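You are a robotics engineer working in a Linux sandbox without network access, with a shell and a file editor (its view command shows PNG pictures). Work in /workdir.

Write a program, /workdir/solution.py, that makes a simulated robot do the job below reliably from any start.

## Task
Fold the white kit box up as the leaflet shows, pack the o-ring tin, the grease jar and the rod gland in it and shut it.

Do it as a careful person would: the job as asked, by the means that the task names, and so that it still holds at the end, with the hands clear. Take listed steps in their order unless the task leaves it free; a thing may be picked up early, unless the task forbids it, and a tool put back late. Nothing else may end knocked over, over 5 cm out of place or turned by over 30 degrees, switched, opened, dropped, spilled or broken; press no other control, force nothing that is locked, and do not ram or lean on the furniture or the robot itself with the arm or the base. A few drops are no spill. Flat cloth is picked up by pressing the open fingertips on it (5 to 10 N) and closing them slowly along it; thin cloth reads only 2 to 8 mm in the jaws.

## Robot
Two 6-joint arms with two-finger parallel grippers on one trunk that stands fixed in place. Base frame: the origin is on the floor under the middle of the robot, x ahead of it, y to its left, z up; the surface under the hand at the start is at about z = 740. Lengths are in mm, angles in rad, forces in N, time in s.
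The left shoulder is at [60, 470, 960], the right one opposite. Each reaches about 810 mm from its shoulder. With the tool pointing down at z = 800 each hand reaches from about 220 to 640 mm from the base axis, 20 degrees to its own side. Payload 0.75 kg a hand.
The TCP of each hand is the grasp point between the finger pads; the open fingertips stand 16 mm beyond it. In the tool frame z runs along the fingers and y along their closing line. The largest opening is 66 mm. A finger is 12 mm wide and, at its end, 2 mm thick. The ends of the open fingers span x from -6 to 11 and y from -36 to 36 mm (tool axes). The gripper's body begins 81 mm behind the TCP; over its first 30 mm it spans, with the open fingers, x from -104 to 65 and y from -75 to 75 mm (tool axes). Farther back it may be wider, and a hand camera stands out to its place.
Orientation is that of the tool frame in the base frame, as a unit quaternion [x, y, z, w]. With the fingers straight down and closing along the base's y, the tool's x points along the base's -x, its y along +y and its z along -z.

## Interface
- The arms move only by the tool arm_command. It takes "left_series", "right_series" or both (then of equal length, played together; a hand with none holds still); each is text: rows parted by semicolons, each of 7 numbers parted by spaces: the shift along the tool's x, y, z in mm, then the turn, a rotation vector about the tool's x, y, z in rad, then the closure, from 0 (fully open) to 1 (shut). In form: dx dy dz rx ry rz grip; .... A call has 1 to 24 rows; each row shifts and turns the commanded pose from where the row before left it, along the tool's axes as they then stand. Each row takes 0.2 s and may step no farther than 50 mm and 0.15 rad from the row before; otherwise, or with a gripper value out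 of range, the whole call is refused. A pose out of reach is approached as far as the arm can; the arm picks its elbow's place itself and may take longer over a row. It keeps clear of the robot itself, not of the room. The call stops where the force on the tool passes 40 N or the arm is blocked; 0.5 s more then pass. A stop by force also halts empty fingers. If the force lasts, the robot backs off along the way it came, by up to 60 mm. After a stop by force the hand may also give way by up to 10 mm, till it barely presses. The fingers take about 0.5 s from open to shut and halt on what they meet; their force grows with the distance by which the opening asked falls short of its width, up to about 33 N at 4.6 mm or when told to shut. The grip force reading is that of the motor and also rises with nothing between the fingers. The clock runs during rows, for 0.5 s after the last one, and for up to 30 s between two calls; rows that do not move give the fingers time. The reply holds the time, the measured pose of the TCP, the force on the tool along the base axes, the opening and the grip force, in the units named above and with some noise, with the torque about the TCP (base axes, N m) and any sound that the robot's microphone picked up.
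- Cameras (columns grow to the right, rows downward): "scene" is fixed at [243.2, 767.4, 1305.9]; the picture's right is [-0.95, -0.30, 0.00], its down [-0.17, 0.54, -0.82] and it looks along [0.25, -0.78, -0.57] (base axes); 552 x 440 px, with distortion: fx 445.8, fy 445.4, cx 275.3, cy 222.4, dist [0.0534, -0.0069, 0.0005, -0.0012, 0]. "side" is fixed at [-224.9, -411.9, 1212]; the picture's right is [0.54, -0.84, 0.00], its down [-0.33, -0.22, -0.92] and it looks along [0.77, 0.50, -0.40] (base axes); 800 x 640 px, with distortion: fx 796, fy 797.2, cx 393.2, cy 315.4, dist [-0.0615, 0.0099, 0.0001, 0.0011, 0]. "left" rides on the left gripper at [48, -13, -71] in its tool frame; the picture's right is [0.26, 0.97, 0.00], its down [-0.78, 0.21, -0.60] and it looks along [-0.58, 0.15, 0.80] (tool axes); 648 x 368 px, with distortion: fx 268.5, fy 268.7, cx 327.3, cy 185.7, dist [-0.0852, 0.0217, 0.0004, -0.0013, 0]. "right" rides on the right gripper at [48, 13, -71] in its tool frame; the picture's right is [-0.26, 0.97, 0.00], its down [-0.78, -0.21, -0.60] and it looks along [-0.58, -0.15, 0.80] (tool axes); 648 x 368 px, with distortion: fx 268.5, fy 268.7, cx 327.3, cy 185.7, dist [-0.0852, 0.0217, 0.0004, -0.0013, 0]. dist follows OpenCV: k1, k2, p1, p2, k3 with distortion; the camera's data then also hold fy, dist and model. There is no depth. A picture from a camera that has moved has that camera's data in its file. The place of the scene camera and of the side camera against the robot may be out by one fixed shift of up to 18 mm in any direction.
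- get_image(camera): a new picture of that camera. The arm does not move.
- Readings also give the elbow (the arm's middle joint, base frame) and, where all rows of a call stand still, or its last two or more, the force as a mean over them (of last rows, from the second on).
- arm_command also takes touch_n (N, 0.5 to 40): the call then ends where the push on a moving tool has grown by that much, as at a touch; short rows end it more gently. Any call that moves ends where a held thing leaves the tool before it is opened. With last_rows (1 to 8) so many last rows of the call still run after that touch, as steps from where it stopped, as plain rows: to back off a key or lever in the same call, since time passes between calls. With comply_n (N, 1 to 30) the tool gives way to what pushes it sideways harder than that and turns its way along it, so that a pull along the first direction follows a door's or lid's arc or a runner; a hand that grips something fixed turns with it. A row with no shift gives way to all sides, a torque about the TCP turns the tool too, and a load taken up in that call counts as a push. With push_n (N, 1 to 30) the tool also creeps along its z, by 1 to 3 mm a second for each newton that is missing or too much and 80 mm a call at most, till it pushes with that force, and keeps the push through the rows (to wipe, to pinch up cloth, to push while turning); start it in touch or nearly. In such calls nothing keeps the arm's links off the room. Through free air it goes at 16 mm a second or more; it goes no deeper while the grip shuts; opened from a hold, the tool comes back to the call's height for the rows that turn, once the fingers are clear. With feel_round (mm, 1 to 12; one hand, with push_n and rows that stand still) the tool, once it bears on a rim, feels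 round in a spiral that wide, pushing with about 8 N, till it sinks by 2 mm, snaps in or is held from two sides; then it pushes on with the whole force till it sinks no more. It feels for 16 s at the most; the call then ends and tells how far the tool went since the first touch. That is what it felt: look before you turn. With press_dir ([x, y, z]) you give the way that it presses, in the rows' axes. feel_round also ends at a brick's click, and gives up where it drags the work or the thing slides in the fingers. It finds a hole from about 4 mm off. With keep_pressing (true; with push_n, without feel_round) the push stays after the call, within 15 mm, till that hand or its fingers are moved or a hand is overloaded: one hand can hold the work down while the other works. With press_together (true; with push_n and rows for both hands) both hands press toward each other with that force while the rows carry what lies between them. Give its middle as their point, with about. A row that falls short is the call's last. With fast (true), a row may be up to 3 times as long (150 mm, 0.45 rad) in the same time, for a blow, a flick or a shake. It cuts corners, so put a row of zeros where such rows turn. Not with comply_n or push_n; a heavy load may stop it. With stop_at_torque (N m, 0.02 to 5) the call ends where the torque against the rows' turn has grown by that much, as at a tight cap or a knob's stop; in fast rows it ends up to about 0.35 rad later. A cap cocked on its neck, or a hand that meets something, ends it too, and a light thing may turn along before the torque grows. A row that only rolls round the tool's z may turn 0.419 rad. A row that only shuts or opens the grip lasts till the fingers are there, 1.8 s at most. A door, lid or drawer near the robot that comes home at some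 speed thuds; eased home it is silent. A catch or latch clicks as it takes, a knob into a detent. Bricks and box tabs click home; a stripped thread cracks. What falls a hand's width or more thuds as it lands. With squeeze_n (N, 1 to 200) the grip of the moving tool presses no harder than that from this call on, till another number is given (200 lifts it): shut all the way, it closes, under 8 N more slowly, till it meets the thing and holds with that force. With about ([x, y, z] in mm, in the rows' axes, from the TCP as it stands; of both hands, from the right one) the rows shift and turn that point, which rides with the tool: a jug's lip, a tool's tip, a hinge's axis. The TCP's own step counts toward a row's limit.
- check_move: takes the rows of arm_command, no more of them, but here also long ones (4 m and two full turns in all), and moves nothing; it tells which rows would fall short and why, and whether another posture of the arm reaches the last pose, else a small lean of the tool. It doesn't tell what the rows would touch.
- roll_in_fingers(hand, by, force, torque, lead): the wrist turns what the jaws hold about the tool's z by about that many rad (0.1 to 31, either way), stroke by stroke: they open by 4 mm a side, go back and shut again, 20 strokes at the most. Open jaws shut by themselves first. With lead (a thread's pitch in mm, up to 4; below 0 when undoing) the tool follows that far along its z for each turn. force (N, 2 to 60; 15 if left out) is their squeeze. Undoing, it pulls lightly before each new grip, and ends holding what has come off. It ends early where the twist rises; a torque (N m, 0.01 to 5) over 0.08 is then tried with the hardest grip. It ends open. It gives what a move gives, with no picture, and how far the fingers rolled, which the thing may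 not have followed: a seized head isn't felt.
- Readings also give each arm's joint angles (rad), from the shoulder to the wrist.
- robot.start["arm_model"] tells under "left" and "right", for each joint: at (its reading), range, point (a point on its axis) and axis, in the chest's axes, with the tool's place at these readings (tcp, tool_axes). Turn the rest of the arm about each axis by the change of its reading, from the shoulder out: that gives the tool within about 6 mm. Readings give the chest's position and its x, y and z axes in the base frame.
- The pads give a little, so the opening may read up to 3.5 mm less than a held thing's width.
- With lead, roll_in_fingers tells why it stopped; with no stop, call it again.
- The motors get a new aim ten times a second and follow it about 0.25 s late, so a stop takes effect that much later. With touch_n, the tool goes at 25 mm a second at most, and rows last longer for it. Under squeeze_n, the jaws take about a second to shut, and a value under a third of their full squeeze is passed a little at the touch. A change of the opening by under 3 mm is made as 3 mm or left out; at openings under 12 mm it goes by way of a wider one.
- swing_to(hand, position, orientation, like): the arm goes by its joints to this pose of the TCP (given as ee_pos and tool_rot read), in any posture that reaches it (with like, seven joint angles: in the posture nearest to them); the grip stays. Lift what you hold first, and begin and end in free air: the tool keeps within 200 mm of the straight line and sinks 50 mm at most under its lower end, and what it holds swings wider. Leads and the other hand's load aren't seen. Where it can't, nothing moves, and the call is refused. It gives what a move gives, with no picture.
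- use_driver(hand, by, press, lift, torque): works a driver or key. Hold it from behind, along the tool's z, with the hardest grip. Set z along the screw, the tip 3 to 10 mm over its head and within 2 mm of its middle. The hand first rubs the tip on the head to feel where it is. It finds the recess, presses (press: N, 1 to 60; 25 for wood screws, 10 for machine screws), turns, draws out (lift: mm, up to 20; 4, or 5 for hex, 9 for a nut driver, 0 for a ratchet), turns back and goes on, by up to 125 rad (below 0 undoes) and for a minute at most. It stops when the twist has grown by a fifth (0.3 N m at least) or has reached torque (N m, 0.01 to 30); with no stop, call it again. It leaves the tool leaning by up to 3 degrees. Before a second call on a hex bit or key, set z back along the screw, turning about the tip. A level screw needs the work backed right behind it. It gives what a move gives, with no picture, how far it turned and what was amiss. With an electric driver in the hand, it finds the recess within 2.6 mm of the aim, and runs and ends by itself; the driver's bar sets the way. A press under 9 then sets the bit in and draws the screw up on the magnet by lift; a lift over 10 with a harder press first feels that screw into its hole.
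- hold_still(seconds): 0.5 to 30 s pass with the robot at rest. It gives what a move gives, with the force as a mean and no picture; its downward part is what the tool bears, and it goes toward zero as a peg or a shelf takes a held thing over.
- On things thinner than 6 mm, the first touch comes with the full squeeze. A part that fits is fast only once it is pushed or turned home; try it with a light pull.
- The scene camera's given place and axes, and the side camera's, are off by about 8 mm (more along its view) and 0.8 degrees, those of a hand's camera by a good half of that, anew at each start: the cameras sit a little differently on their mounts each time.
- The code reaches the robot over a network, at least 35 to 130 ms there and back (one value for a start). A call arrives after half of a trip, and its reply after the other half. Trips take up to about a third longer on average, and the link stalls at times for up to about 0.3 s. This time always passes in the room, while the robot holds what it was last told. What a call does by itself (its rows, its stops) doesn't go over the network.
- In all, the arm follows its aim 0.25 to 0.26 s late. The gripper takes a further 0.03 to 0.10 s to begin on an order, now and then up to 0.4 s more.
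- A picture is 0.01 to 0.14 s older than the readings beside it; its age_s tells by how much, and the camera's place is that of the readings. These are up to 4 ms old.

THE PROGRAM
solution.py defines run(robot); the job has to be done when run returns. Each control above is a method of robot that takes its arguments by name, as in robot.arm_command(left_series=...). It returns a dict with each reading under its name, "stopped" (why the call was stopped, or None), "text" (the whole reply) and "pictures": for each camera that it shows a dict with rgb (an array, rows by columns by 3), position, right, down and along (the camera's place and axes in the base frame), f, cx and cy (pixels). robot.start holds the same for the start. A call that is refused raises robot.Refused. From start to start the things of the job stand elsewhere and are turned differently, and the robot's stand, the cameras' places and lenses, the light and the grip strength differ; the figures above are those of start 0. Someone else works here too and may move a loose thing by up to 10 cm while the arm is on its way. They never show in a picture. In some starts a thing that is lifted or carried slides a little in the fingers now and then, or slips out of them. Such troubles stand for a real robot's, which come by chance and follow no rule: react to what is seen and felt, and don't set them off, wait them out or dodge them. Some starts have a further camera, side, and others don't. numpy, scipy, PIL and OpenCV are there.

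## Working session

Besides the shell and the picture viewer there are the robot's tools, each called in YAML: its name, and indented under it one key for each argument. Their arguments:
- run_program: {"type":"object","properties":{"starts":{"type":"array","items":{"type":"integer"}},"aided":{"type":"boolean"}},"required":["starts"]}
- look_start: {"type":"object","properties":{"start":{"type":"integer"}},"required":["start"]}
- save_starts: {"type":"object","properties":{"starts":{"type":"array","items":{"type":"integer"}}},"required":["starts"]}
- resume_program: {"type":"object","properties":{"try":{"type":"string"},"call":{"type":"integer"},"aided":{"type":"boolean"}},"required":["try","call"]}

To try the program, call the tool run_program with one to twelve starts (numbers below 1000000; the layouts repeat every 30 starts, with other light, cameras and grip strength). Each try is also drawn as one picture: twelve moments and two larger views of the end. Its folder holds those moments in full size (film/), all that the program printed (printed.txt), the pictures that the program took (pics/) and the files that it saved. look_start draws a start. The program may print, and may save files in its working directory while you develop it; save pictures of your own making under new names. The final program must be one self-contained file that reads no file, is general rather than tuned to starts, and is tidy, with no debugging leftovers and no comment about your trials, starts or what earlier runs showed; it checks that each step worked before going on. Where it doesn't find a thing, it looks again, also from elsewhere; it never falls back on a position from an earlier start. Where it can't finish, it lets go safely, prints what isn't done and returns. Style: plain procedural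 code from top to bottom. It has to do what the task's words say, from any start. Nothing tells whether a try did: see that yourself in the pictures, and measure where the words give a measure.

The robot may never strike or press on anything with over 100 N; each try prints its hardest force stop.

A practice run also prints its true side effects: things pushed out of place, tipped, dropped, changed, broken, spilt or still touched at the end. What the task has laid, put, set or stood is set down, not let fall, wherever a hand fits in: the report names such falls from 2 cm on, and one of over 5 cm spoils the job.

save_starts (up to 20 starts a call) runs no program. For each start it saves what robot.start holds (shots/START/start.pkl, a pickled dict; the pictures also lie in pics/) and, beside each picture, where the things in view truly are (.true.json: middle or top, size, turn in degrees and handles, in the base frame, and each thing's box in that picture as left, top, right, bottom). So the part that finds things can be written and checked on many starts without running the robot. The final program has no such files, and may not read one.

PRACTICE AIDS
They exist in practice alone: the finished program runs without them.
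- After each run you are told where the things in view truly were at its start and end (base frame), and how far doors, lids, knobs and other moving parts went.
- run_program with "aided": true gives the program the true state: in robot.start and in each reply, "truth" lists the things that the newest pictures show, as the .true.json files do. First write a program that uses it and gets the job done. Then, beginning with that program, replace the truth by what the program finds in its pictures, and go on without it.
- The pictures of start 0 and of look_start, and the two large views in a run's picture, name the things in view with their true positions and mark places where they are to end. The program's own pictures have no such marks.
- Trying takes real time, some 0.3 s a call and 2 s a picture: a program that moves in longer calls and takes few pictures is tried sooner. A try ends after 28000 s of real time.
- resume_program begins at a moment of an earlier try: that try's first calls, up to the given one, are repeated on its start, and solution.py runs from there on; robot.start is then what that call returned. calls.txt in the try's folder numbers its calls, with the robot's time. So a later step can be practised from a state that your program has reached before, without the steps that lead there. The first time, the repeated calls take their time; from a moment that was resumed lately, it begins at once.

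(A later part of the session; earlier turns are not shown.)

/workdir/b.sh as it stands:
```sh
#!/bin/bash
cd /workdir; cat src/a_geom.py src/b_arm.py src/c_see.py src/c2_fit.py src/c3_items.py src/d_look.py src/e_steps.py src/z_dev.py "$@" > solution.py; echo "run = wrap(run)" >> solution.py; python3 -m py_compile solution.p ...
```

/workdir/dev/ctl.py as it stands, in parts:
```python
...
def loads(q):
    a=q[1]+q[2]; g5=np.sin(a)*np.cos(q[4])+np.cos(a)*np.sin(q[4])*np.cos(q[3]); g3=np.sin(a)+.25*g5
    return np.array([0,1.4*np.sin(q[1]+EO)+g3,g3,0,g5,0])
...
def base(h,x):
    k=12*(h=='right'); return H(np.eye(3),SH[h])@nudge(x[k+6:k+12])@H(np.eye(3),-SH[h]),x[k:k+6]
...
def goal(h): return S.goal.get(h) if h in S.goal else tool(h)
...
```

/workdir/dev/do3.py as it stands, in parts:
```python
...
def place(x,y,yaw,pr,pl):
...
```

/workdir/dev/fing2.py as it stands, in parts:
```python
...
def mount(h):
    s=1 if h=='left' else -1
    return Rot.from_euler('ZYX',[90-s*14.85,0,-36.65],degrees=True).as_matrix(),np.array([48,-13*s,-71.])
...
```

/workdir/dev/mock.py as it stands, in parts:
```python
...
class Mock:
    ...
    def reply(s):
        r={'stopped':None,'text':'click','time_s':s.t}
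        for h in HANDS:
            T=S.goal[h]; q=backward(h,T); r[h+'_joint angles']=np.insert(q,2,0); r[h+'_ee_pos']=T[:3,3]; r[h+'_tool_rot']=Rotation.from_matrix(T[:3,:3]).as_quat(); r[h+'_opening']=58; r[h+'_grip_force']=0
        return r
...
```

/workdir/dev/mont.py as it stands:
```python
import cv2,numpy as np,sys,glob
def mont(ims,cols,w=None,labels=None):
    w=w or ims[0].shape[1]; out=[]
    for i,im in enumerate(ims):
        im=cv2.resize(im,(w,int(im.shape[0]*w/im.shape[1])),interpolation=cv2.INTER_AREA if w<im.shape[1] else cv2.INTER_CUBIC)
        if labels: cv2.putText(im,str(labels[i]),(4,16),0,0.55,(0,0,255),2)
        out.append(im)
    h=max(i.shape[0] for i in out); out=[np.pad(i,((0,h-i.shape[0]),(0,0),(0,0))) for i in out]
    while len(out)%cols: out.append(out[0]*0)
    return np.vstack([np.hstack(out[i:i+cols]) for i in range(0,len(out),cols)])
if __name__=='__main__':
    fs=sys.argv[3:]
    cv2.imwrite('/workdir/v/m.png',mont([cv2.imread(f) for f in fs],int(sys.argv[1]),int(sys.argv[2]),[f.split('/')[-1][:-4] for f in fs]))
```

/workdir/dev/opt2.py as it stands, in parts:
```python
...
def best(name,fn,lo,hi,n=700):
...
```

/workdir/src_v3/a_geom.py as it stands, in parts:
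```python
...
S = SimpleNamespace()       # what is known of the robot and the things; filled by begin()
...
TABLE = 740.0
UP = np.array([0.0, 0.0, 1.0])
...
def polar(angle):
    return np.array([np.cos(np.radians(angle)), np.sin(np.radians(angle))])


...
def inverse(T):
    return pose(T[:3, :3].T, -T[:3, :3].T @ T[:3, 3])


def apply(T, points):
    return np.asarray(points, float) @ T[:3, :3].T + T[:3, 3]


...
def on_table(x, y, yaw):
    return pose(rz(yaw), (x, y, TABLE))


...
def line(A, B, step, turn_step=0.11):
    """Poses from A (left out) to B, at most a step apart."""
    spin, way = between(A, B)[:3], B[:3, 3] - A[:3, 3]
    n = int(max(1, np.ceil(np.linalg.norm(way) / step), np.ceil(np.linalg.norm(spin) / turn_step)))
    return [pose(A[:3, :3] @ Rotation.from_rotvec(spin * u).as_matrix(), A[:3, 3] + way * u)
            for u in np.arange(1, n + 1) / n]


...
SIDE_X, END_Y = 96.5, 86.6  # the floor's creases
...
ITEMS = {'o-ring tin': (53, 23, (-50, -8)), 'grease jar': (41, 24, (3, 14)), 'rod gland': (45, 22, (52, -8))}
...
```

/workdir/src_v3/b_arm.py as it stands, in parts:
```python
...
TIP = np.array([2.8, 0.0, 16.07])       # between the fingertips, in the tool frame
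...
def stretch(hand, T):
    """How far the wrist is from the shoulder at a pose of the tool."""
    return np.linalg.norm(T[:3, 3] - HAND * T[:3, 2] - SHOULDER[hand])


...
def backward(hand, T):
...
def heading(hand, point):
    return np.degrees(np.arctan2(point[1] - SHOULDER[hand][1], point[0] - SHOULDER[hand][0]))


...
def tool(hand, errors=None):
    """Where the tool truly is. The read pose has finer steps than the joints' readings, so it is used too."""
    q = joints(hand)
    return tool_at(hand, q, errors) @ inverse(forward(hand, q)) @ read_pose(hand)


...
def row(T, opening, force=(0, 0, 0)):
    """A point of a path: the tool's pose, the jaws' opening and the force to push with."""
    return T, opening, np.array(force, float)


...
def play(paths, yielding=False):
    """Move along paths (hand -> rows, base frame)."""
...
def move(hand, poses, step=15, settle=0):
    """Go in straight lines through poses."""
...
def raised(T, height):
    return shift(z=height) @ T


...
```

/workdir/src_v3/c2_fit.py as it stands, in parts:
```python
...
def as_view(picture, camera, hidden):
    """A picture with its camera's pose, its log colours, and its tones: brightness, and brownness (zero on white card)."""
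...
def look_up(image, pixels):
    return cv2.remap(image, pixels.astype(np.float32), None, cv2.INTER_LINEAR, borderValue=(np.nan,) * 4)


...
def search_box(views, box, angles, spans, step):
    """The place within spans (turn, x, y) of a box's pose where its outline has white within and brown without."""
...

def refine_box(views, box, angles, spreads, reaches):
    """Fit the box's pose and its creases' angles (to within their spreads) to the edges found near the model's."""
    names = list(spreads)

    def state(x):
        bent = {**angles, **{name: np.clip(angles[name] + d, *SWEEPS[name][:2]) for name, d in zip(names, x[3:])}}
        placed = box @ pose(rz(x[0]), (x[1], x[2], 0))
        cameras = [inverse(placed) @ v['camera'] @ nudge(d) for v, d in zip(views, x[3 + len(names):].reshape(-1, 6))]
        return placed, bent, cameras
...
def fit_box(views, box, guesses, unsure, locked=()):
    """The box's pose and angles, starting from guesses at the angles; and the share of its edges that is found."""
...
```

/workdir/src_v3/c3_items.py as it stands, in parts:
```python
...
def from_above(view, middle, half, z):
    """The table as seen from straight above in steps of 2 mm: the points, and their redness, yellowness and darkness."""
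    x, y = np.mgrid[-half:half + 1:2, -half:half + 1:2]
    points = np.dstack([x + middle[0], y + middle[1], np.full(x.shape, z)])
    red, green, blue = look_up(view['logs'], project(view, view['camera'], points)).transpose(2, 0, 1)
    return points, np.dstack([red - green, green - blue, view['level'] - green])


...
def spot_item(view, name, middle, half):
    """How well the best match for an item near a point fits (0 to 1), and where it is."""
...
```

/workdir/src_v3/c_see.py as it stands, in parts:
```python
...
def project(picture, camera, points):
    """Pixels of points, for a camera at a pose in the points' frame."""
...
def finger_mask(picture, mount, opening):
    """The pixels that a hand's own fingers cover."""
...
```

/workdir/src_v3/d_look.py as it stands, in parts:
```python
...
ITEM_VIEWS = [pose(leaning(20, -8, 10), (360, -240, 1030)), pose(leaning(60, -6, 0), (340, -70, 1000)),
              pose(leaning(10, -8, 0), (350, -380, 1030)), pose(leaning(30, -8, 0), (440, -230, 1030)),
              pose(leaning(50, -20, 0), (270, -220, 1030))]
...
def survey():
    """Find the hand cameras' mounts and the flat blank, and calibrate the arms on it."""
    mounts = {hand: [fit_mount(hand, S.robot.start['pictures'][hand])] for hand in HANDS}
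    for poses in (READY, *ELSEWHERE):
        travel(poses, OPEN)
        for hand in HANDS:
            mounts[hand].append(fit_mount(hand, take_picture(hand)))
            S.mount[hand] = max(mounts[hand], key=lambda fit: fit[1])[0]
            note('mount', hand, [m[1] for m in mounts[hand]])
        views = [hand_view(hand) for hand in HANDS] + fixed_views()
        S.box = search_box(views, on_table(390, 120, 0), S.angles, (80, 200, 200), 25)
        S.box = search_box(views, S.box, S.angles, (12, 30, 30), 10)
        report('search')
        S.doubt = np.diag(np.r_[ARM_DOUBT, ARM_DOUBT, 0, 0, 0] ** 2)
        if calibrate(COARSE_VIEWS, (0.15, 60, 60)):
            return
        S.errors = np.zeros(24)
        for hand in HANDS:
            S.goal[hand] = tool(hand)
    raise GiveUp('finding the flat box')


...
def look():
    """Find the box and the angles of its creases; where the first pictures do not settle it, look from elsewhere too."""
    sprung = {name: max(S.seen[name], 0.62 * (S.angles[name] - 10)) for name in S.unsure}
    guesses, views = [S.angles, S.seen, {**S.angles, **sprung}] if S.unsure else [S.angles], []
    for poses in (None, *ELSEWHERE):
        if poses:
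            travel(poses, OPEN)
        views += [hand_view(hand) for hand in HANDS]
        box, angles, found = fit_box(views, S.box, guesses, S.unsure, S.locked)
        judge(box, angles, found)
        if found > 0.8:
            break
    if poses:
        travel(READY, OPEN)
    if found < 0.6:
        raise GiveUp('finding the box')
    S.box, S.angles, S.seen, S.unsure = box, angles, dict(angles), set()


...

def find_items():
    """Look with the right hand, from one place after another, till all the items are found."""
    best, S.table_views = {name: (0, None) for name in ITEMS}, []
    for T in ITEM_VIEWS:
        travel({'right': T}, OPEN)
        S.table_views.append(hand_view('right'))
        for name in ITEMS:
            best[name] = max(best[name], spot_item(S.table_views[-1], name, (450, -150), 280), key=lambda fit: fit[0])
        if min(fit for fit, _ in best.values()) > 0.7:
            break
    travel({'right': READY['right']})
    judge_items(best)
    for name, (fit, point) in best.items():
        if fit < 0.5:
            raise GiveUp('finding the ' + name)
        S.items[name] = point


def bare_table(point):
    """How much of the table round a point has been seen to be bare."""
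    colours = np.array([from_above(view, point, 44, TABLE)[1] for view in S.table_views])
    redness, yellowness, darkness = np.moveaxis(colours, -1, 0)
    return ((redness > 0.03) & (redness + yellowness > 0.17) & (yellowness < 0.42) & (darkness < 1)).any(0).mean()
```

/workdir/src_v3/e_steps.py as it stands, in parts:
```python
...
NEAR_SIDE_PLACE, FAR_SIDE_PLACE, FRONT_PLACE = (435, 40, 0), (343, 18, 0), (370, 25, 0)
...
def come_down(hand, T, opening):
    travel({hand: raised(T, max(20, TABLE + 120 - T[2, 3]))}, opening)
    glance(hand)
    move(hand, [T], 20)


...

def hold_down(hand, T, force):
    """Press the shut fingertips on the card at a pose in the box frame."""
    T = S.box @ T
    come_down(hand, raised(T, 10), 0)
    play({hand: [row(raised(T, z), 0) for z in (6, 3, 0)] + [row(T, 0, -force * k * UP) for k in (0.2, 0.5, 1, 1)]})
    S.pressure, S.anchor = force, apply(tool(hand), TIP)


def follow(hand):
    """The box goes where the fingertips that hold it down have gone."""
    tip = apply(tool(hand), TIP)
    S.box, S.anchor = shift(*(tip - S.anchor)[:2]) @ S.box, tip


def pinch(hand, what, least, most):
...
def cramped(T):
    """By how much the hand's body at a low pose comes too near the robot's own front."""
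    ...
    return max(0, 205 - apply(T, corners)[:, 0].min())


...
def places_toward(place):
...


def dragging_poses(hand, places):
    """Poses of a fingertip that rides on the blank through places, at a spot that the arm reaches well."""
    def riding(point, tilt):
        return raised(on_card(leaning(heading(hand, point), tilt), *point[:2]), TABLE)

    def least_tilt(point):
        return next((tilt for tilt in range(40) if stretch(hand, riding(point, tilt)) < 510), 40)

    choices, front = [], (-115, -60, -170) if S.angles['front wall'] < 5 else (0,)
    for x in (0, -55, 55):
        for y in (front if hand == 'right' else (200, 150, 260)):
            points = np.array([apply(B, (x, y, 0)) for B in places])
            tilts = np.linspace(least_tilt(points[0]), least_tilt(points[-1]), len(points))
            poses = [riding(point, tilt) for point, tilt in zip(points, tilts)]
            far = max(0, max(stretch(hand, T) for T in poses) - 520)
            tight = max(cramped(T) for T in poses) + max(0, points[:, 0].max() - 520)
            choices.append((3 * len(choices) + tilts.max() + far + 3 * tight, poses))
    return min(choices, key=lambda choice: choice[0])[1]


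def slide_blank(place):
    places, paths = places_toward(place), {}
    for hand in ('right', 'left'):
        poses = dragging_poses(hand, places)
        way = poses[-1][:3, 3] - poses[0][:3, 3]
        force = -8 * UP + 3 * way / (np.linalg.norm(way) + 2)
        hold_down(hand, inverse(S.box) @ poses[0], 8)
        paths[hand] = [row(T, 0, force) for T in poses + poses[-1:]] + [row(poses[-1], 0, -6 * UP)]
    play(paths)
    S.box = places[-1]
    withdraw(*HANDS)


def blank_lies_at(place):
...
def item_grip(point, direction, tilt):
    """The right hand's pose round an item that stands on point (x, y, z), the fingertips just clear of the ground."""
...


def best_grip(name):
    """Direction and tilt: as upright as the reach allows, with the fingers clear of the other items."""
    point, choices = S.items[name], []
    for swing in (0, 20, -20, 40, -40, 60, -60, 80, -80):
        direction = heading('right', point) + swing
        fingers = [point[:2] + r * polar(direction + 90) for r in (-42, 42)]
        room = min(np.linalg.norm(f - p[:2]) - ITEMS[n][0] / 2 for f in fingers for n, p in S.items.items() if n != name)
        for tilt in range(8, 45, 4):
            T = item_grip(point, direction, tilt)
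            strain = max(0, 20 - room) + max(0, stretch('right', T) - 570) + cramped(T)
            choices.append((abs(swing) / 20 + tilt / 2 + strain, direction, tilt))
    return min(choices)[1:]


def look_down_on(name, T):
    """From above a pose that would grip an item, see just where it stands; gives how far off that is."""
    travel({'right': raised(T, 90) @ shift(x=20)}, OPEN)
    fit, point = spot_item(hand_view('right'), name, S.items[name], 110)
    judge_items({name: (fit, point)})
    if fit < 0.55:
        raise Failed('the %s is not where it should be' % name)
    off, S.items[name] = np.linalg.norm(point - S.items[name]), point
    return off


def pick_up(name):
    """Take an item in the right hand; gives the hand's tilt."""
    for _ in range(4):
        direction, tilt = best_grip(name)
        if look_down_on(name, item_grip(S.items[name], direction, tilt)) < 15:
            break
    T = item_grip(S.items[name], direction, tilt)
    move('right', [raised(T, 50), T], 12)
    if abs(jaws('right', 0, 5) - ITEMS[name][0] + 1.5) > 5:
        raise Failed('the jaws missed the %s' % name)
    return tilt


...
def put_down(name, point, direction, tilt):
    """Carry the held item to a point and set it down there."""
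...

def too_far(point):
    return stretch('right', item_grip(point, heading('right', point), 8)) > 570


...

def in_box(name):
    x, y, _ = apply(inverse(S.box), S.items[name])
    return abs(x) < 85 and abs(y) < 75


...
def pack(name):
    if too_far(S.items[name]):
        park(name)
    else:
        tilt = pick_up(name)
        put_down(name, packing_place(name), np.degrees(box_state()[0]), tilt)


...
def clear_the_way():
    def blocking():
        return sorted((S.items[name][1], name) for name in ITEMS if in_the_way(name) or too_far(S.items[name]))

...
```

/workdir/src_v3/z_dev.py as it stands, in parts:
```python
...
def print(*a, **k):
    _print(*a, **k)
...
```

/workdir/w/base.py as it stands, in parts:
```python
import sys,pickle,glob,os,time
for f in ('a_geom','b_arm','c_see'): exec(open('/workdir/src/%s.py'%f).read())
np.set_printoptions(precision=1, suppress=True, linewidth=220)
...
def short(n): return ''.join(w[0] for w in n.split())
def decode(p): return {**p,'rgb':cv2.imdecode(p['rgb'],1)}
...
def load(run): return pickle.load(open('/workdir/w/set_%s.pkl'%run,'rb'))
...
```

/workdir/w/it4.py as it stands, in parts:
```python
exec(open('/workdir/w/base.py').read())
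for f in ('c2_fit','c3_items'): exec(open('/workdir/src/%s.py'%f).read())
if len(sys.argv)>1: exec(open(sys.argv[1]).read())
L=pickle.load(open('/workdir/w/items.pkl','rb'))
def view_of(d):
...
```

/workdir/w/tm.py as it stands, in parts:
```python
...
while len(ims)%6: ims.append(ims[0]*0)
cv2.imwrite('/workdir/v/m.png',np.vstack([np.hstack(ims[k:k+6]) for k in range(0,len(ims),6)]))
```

```bash
cd /workdir; cp w/c3_new.py src/c3_items.py; python3 - <<'E'
import re
s=open('src/e_steps.py').read()
def sub(a,b):
    global s
    assert s.count(a)==1,(s.count(a),a)
    s=s.replace(a,b)
def between_(a,b,new):
    global s
    i=s.index(a); j=s.index(b,i); s=s[:i]+new+s[j:]
between_('def hold_down','def follow','''def hold_down(hand, T, force):
    """Press the shut fingertips on the card at a pose in the box frame; whether the table bears them there."""
    T = S.box @ T
    come_down(hand, raised(T, 10), 0)
    free = S.reply[hand + '_wrist_force'][2]
    play({hand: [row(raised(T, z), 0) for z in (6, 3, 0)] + [row(T, 0, -force * k * UP) for k in (0.2, 0.5, 1, 1)]})
    for depth in (1.5, 3, 4.5):
        if S.reply[hand + '_wrist_force'][2] < free + 5 and tool(hand)[2, 3] > T[2, 3] - 5:
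            play({hand: [row(raised(T, -depth), 0, -force * UP)] * 2})
    S.pressure, S.anchor = force, apply(tool(hand), TIP)
    return tool(hand)[2, 3] > T[2, 3] - 5


''')
sub('''    """Poses of a fingertip that rides on the blank through places, at a spot that the arm reaches well."""''',
    '''    """Poses of a fingertip that rides on the blank through places, for the spots that the arm reaches best."""''')
sub('''            tight = max(cramped(T) for T in poses) + max(0, points[:, 0].max() - 520)
            choices.append((3 * len(choices) + tilts.max() + far + 3 * tight, poses))
    return min(choices, key=lambda choice: choice[0])[1]
''','''            tight = max(cramped(T) for T in poses) + max(0, points[:, 0].max() - 520)
            choices.append((3 * len(choices) + tilts.max() + far + 3 * tight, poses))
    choices.sort(key=lambda choice: choice[0])
    return [poses for cost, poses in choices if cost < choices[0][0] + 40]
''')
between_('def slide_blank','    play(paths)\n    S.box = places[-1]','''def slide_blank(place):
    places, paths = places_toward(place), {}
    for hand in ('right', 'left'):
        choices = dragging_poses(hand, places)
        for poses in choices:
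            if hold_down(hand, inverse(S.box) @ poses[0], 8) or poses is choices[-1]:
                break
            move(hand, [raised(poses[0], 20)])
        poses = [raised(T, S.goal[hand][2, 3] - poses[0][2, 3]) for T in poses]
        way = poses[-1][:3, 3] - poses[0][:3, 3]
        force = -8 * UP + 3 * way / (np.linalg.norm(way) + 2)
        paths[hand] = [row(T, 0, force) for T in poses + poses[-1:]] + [row(poses[-1], 0, -6 * UP)]
''')
between_('def best_grip','def look_down_on','''def best_grip(name, point, tilts):
    """Direction and tilt for an item at a point: as upright as the reach allows, the fingers clear of the other items."""
    choices = []
    for swing in range(-80, 81, 20):
        direction = heading('right', point) + swing
        fingers = [point[:2] + r * polar(direction + 90) for r in (-42, 42)]
        room = min(np.linalg.norm(f - p[:2]) - ITEMS[n][0] / 2 for f in fingers for n, p in S.items.items() if n != name)
        for tilt in tilts:
            T = item_grip(point, direction, tilt)
            twist, bend = np.degrees(backward('right', T)[3:5])
            awkward = (max(0, abs(twist) - 95) + 3 * max(0, 24 - bend) + 4 * (swing < 0)) * (tilt > 8)
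            strain = max(0, 20 - room) + max(0, stretch('right', T) - 570) + cramped(T) + awkward
            choices.append((abs(swing) / 20 + tilt / 2 + strain, direction, tilt))
    return min(choices)[1:]


''')
sub('''def pick_up(name):
    """Take an item in the right hand; gives the hand's tilt."""
    for _ in range(4):
        direction, tilt = best_grip(name)
''','''def pick_up(name, least_tilt=8):
    """Take an item in the right hand; gives the hand's tilt."""
    for _ in range(4):
        direction, tilt = best_grip(name, S.items[name], range(least_tilt, 45, 4))
''')
between_('def too_far','def in_box','''def tilt_to_reach(point):
    return next((tilt for tilt in range(8, 44, 4)
                 if stretch('right', item_grip(point, heading('right', point), tilt)) < 570), 44)


def in_the_way(name, points, spare=10):
    """Whether an item at points would hinder the box or the hands that work on it."""
    margin = ITEMS[name][0] / 2 + spare
    if S.locked:
        x, y, _ = abs(apply(inverse(S.box), points)).T
        return np.maximum(x - SIDE_X, y - END_Y) < 50 + margin
    x, y, _ = np.array([apply(inverse(B), points) for B in places_toward(NEAR_SIDE_PLACE)]).T
    swept = (y > -margin - np.where(abs(x) < 98 + margin, 202, 143)) & (abs(x) < 150 + margin)
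    return swept.any(-1) | (points[..., 1] > -margin - np.where(points[..., 0] < 535 + margin, 205, 110))


def parking_places(name):
    """Bare spots on the table beside the work, each with its cost and the tilt that reaches it."""
    points, clearances = bare_table(S.items[name])
    free = (clearances > ITEMS[name][0] / 2 + 12) & (points[:, 0] >= 320) & (points[:, 1] > -400)
    free &= ~in_the_way(name, points, 22)
    places = []
    for point, clearance in zip(points[free], clearances[free]):
        tilt = tilt_to_reach(point + (15, 0, 0))
        room = min(np.linalg.norm(point - p) for n, p in S.items.items() if n != name)
        cost = np.linalg.norm(point - S.items[name]) / 30 + max(0, 95 - room) + max(0, 50 - clearance) + tilt - 8
        if tilt <= (8 if S.locked else 32):
            places.append((cost, tilt, *point))
    return sorted(places)


def park(name):
    """Move an item aside, to where the right hand reaches it well; whether there is room for it."""
    places = parking_places(name)
    if not places or places[0][0] > 20:
        find_items(len(ITEM_VIEWS))
        places = parking_places(name)
    if places:
        point = np.array(places[0][2:])
        put_down(name, point, *best_grip(name, point, [pick_up(name, places[0][1])]))
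    return bool(places)


''')
sub('''    if too_far(S.items[name]):
        park(name)
    else:
        tilt = pick_up(name)''','''    if tilt_to_reach(S.items[name]) == 8 or not park(name):
        tilt = pick_up(name)''')
sub('''if in_the_way(name) or too_far(S.items[name]))''','''if in_the_way(name, S.items[name]))''')
open('src/e_steps.py','w').write(s)

s=open('src/d_look.py').read()
sub('''def find_items():
    """Look with the right hand, from one place after another, till all the items are found."""''','''def find_items(least_views=1):
    """Look with the right hand, from one place after another, till all the items are found."""''')
sub('''        if min(fit for fit, _ in best.values()) > 0.7:''','''        if min(fit for fit, _ in best.values()) > 0.7 and len(S.table_views) >= least_views:''')
i=s.index('def bare_table')
s=s[:i]+'''def bare_table(item):
    """Points 10 mm apart, and how far round each the table has been seen as bare as it is round an item's place."""
    views = [from_above(view, (470, -220), 280, TABLE) for view in S.table_views]
    points, (redness, yellowness, darkness) = views[0][0], np.moveaxis([colours for _, colours in views], -1, 0)
    brown = np.where((redness > 0.03) & (darkness < 1), redness + yellowness, np.nan)
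    usual = np.nanmedian(brown[:, np.linalg.norm(points - item, axis=2) < 100])
    bare = cv2.medianBlur((abs(brown - usual) < 0.2).any(0).astype(np.uint8), 5)
    clearances = 2 * cv2.distanceTransform(np.pad(bare, 1), cv2.DIST_L2, 5)[1:-1, 1:-1]
    return points[::5, ::5].reshape(-1, 3), clearances[::5, ::5].ravel()
'''
sub('''        box, angles, found = fit_box(views, S.box, guesses, S.unsure, S.locked)
''','''        box, angles, found = fit_box(views, S.box, guesses, S.unsure, S.locked)
        if found < 0.7:
            afar = fit_box(views, search_widely(views, S.box, S.seen), guesses, S.unsure, S.locked)
            box, angles, found = afar if afar[2] > found + 0.1 else (box, angles, found)
''')
sub('''        S.box = search_box(views, on_table(390, 120, 0), S.angles, (80, 200, 200), 25)
        S.box = search_box(views, S.box, S.angles, (12, 30, 30), 10)
''','''        S.box = search_widely(views, on_table(390, 120, 0), S.angles)
''')
open('src/d_look.py','w').write(s)
s=open('src/c2_fit.py').read()
sub('''def refine_box(''','''def search_widely(views, box, angles):
    return search_box(views, search_box(views, box, angles, (80, 200, 200), 25), angles, (12, 30, 30), 10)


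def refine_box(''')
open('src/c2_fit.py','w').write(s)
E
./b.sh; cat > w/pk.py <<'E'
exec(open('/workdir/w/base.py').read())
for f in ('c2_fit','c3_items','d_look','e_steps'): exec(open('/workdir/src/%s.py'%f).read())
L=pickle.load(open('/workdir/w/items.pkl','rb'))
def view_of(d):
    p=decode(d['pic']); return as_view(p,d['camera'],finger_mask(p,d['mount'],d['op']))
import collections; g=collections.OrderedDict()
for d in L:
    if d['kind']=='find':
        a=g.setdefault(d['run'],[])
        if not a or d['call']-a[-1]['call']==2: a.append(d)
ims=[]
for run,ds in g.items():
    S.table_views=V=[view_of(d) for d in ds]; S.box=ds[0]['box']; S.locked=set()
    S.items={n:max((spot_item(v,n,(450,-150),280) for v in V),key=lambda f:f[0])[1] for n in ITEMS}
    C=np.array([from_above(v,(480,-220),240,TABLE)[1] for v in V]); P=from_above(V[0],(480,-220),240,TABLE)[0]
    rgb=np.zeros(P.shape)
    for v,c in list(zip(V,C))[::-1]:
        im=look_up(v['rgb'].astype(np.float32),project(v,v['camera'],P)); m=np.isfinite(c[...,0]); rgb[m]=im[m]
    im=rgb.astype(np.uint8)[::-1,::-1,::-1].copy(); px=lambda p:(int(120-(p[1]+220)/2),int(120-(p[0]-480)/2)); out=[]
    for k,(_,n) in enumerate(sorted((S.items[name][1], name) for name in ITEMS if in_the_way(name, S.items[name]))):
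        t=time.time(); pl=parking_places(n)
        if k==0:
            for p in pl: im[px(p[2:])[::-1]]=(255,255,255)
        if not pl: out.append('NONE'); continue
        p=np.array(pl[0][2:]); tilt=best_grip(n,S.items[n],range(pl[0][1],45,4))[1]; dr=best_grip(n,p,[tilt])[0]
        cv2.line(im,px(S.items[n]),px(p),(0,0,255)); cv2.circle(im,px(p),ITEMS[n][0]//4,(0,0,255)); S.items[n]=p
        out.append('%s c%.0f t%d/%d sw%.0f'%(n[0],pl[0][0],pl[0][1],tilt,dr-heading('right',p)))
    print(run,out,[tilt_to_reach(p) for p in S.items.values()])
    im=cv2.resize(im,(213,213),interpolation=cv2.INTER_AREA); cv2.putText(im,'%s %d'%(run[9:],len(V)),(2,12),0,0.5,(0,255,255),1); ims.append(im)
while len(ims)%6: ims.append(ims[0]*0)
cv2.imwrite('/workdir/v/m.png',np.vstack([np.hstack(ims[k:k+6]) for k in range(0,len(ims),6)]))
E
python3 w/pk.py
```

```text
088_start0 ['r c2 t8/8 sw0'] [8, 8, 8]
088_start13 [] [8, 8, 8]
088_start2 ['r c2 t8/8 sw0', 'g c6 t8/8 sw0'] [8, 8, 8]
088_start7 ['o c3 t8/8 sw0', 'g c4 t8/8 sw0'] [8, 8, 8]
089_start31 ['r c3 t8/8 sw0', 'g c3 t8/8 sw0'] [8, 8, 8]
089_start33 ['o c3 t8/8 sw0', 'g c3 t8/8 sw0', 'r c8 t8/28 sw40'] [8, 8, 8]
089_start34 ['o c3 t8/8 sw0', 'g c6 t12/24 sw0'] [8, 8, 8]
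089_start35 ['o c3 t8/8 sw0', 'g c3 t8/16 sw0'] [8, 8, 8]
089_start36 ['o c6 t8/8 sw0', 'r c3 t8/8 sw0'] [8, 8, 8]
089_start38 ['o c5 t8/8 sw0'] [8, 8, 8]
089_start39 ['r c6 t8/16 sw0'] [8, 12, 8]
089_start40 ['r c3 t8/8 sw0', 'o c4 t8/8 sw0', 'g c9 t12/12 sw0'] [8, 8, 8]
089_start41 ['o c3 t8/8 sw0'] [8, 8, 8]
089_start42 ['r c2 t8/8 sw0', 'g c4 t8/8 sw0'] [8, 8, 8]
089_start44 ['o c3 t8/8 sw0', 'g c3 t8/8 sw0', 'r c3 t8/8 sw0'] [8, 8, 8]
089_start45 ['r c3 t8/8 sw0', 'g c6 t8/8 sw0'] [8, 8, 8]
090_start46 ['r c4 t8/8 sw0', 'g c5 t8/8 sw0'] [8, 8, 8]
090_start47 ['o c3 t8/8 sw0', 'r c5 t8/8 sw0'] [8, 8, 8]
090_start48 ['g c2 t8/8 sw0', 'r c43 t32/32 sw0', 'o c52 t8/32 sw40'] [8, 8, 28]
090_start49 ['o c3 t8/8 sw0'] [8, 8, 8]
090_start50 ['o c3 t8/8 sw0', 'r c3 t8/8 sw0', 'g c6 t8/8 sw0'] [8, 8, 8]
090_start51 ['o c3 t8/8 sw0', 'g c3 t8/8 sw0'] [8, 8, 8]
090_start52 ['o c3 t8/12 sw60', 'g c4 t8/8 sw0', 'r c4 t8/24 sw0'] [8, 8, 8]
090_start53 ['g c2 t8/8 sw0', 'r c6 t8/8 sw0'] [8, 8, 8]
090_start54 ['r c2 t8/8 sw0', 'o c3 t8/8 sw0', 'g c8 t8/36 sw40'] [8, 8, 8]
090_start55 ['r c2 t8/8 sw0', 'o c3 t8/8 sw0', 'g c6 t8/8 sw0'] [8, 8, 8]
090_start56 ['o c3 t8/8 sw0', 'r c3 t8/8 sw0', 'g c3 t8/8 sw0'] [8, 8, 8]
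090_start57 ['g c4 t8/8 sw0', 'o c5 t8/12 sw0', 'r c6 t8/8 sw0'] [8, 8, 8]
091_start48 ['g c3 t8/8 sw0', 'r c33 t32/32 sw0', 'o c51 t24/32 sw20'] [20, 8, 28]
091_start58 ['o c3 t8/8 sw0', 'r c2 t8/8 sw0', 'g c7 t8/8 sw0'] [8, 8, 8]
091_start59 ['o c4 t8/8 sw0', 'g c3 t8/16 sw0'] [8, 8, 8]
091_start78 ['g c3 t8/8 sw0', 'r c33 t32/32 sw0', 'o c49 t24/32 sw20'] [20, 8, 28]
```

View /workdir/v/m.png

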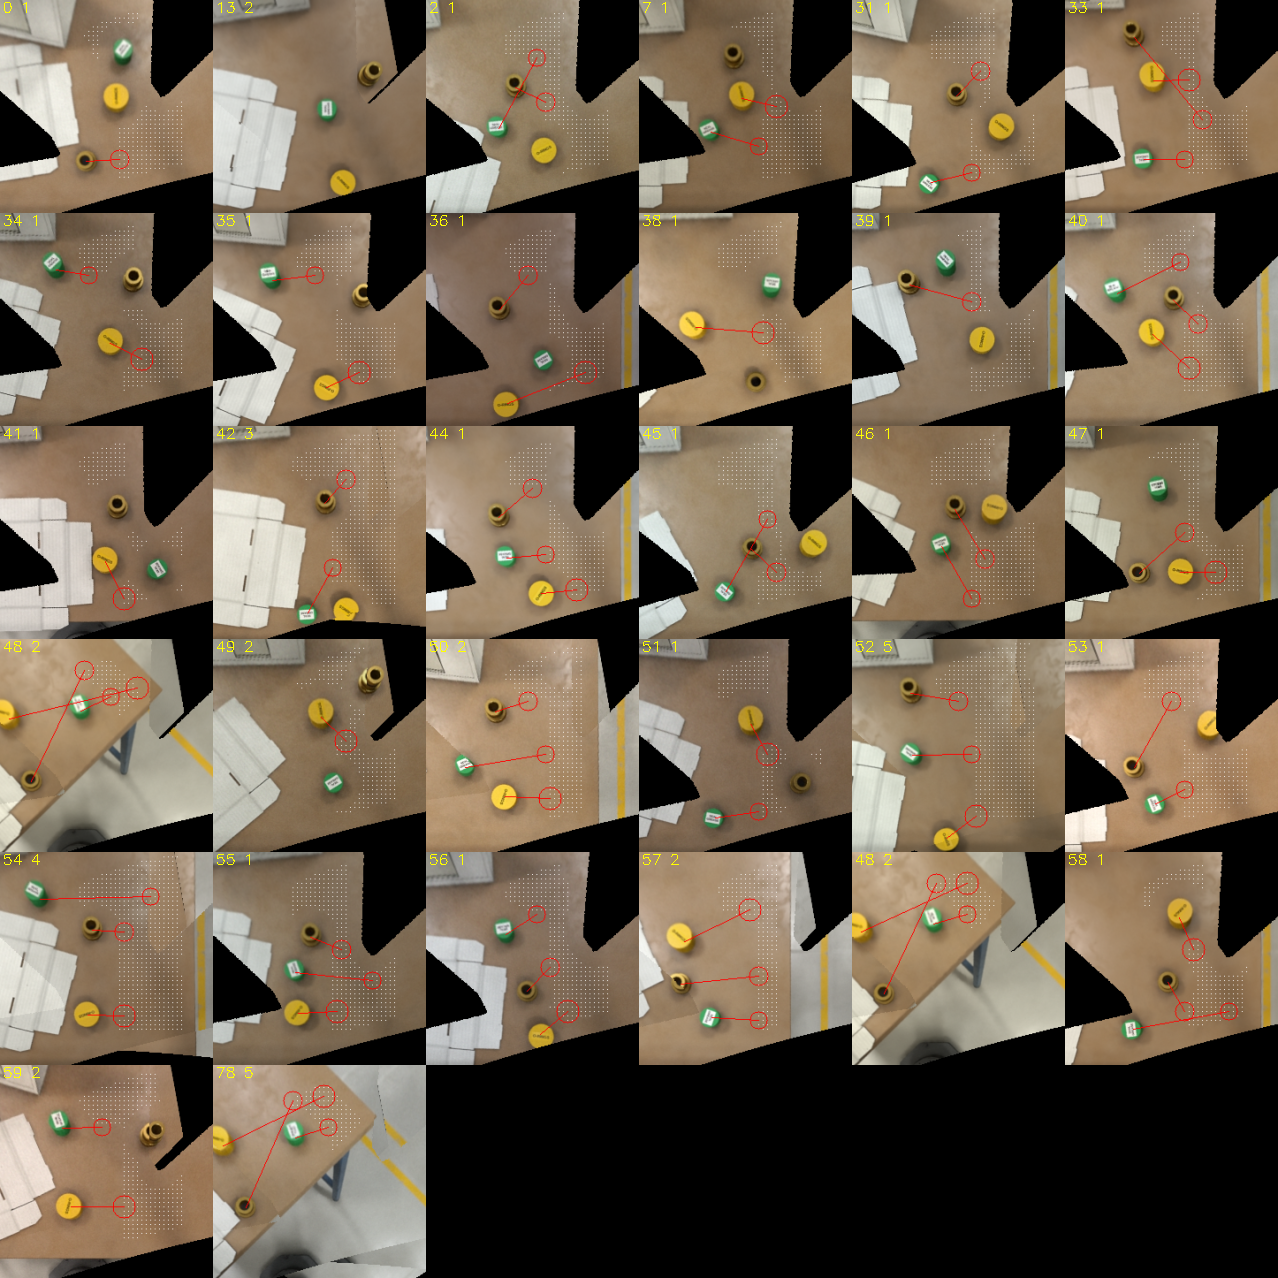

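```bash
cd /workdir; cat > w/lk.py <<'E'
exec(open('/workdir/w/base.py').read())
for f in ('c2_fit','c3_items','d_look','e_steps'): exec(open('/workdir/src/%s.py'%f).read())
L={e['call']:e for e in pickle.load(open('/workdir/runs/%s/log.pkl'%sys.argv[1],'rb'))}
views=[]
for c in map(int,sys.argv[2:]):
    for k in (c-1,c):
        e=L[k]; vars(S).update(pickle.loads(e['S'])); S.reply=e['reply']; p=decode(e['pic']); h=e['cam']
        views.append(as_view(p,tool(h)@S.mount[h],finger_mask(p,S.mount[h],S.reply[h+'_opening'])))
    sprung = {name: max(S.seen[name], 0.62 * (S.angles[name] - 10)) for name in S.unsure}
    guesses = [S.angles, S.seen, {**S.angles, **sprung}] if S.unsure else [S.angles]
    for st in (S.box,search_widely(views,S.box,S.seen)):
        t=time.time(); b,a,f=fit_box(views,st,guesses,S.unsure,S.locked); print(c,b[:2,3],'%.1f q%.2f t%.1f'%(np.degrees(np.arctan2(b[1,0],b[0,0])),f,time.time()-t),{short(n):round(float(v)) for n,v in a.items() if abs(v)>4})
E
python3 w/lk.py 091_start78 138 141 144
```

```text
138 [351.1  20.6] 23.9 q0.20 t2.2 {'fw': 46, 'bw': 57}
138 [347.4  59.2] 39.0 q0.81 t1.0 {}
141 [350.1  20.1] 23.6 q0.28 t5.4 {'fw': 51, 'wt': 93, 'rlw': 104}
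141 [347.4  58.5] 39.0 q0.80 t2.1 {}
144 [350.1  19.7] 23.8 q0.29 t7.5 {'fw': 64, 'wt': 107, 'iw': 82, 'rlw': 105, 'llw': 87}
144 [347.5  58.2] 39.0 q0.79 t4.2 {}
```

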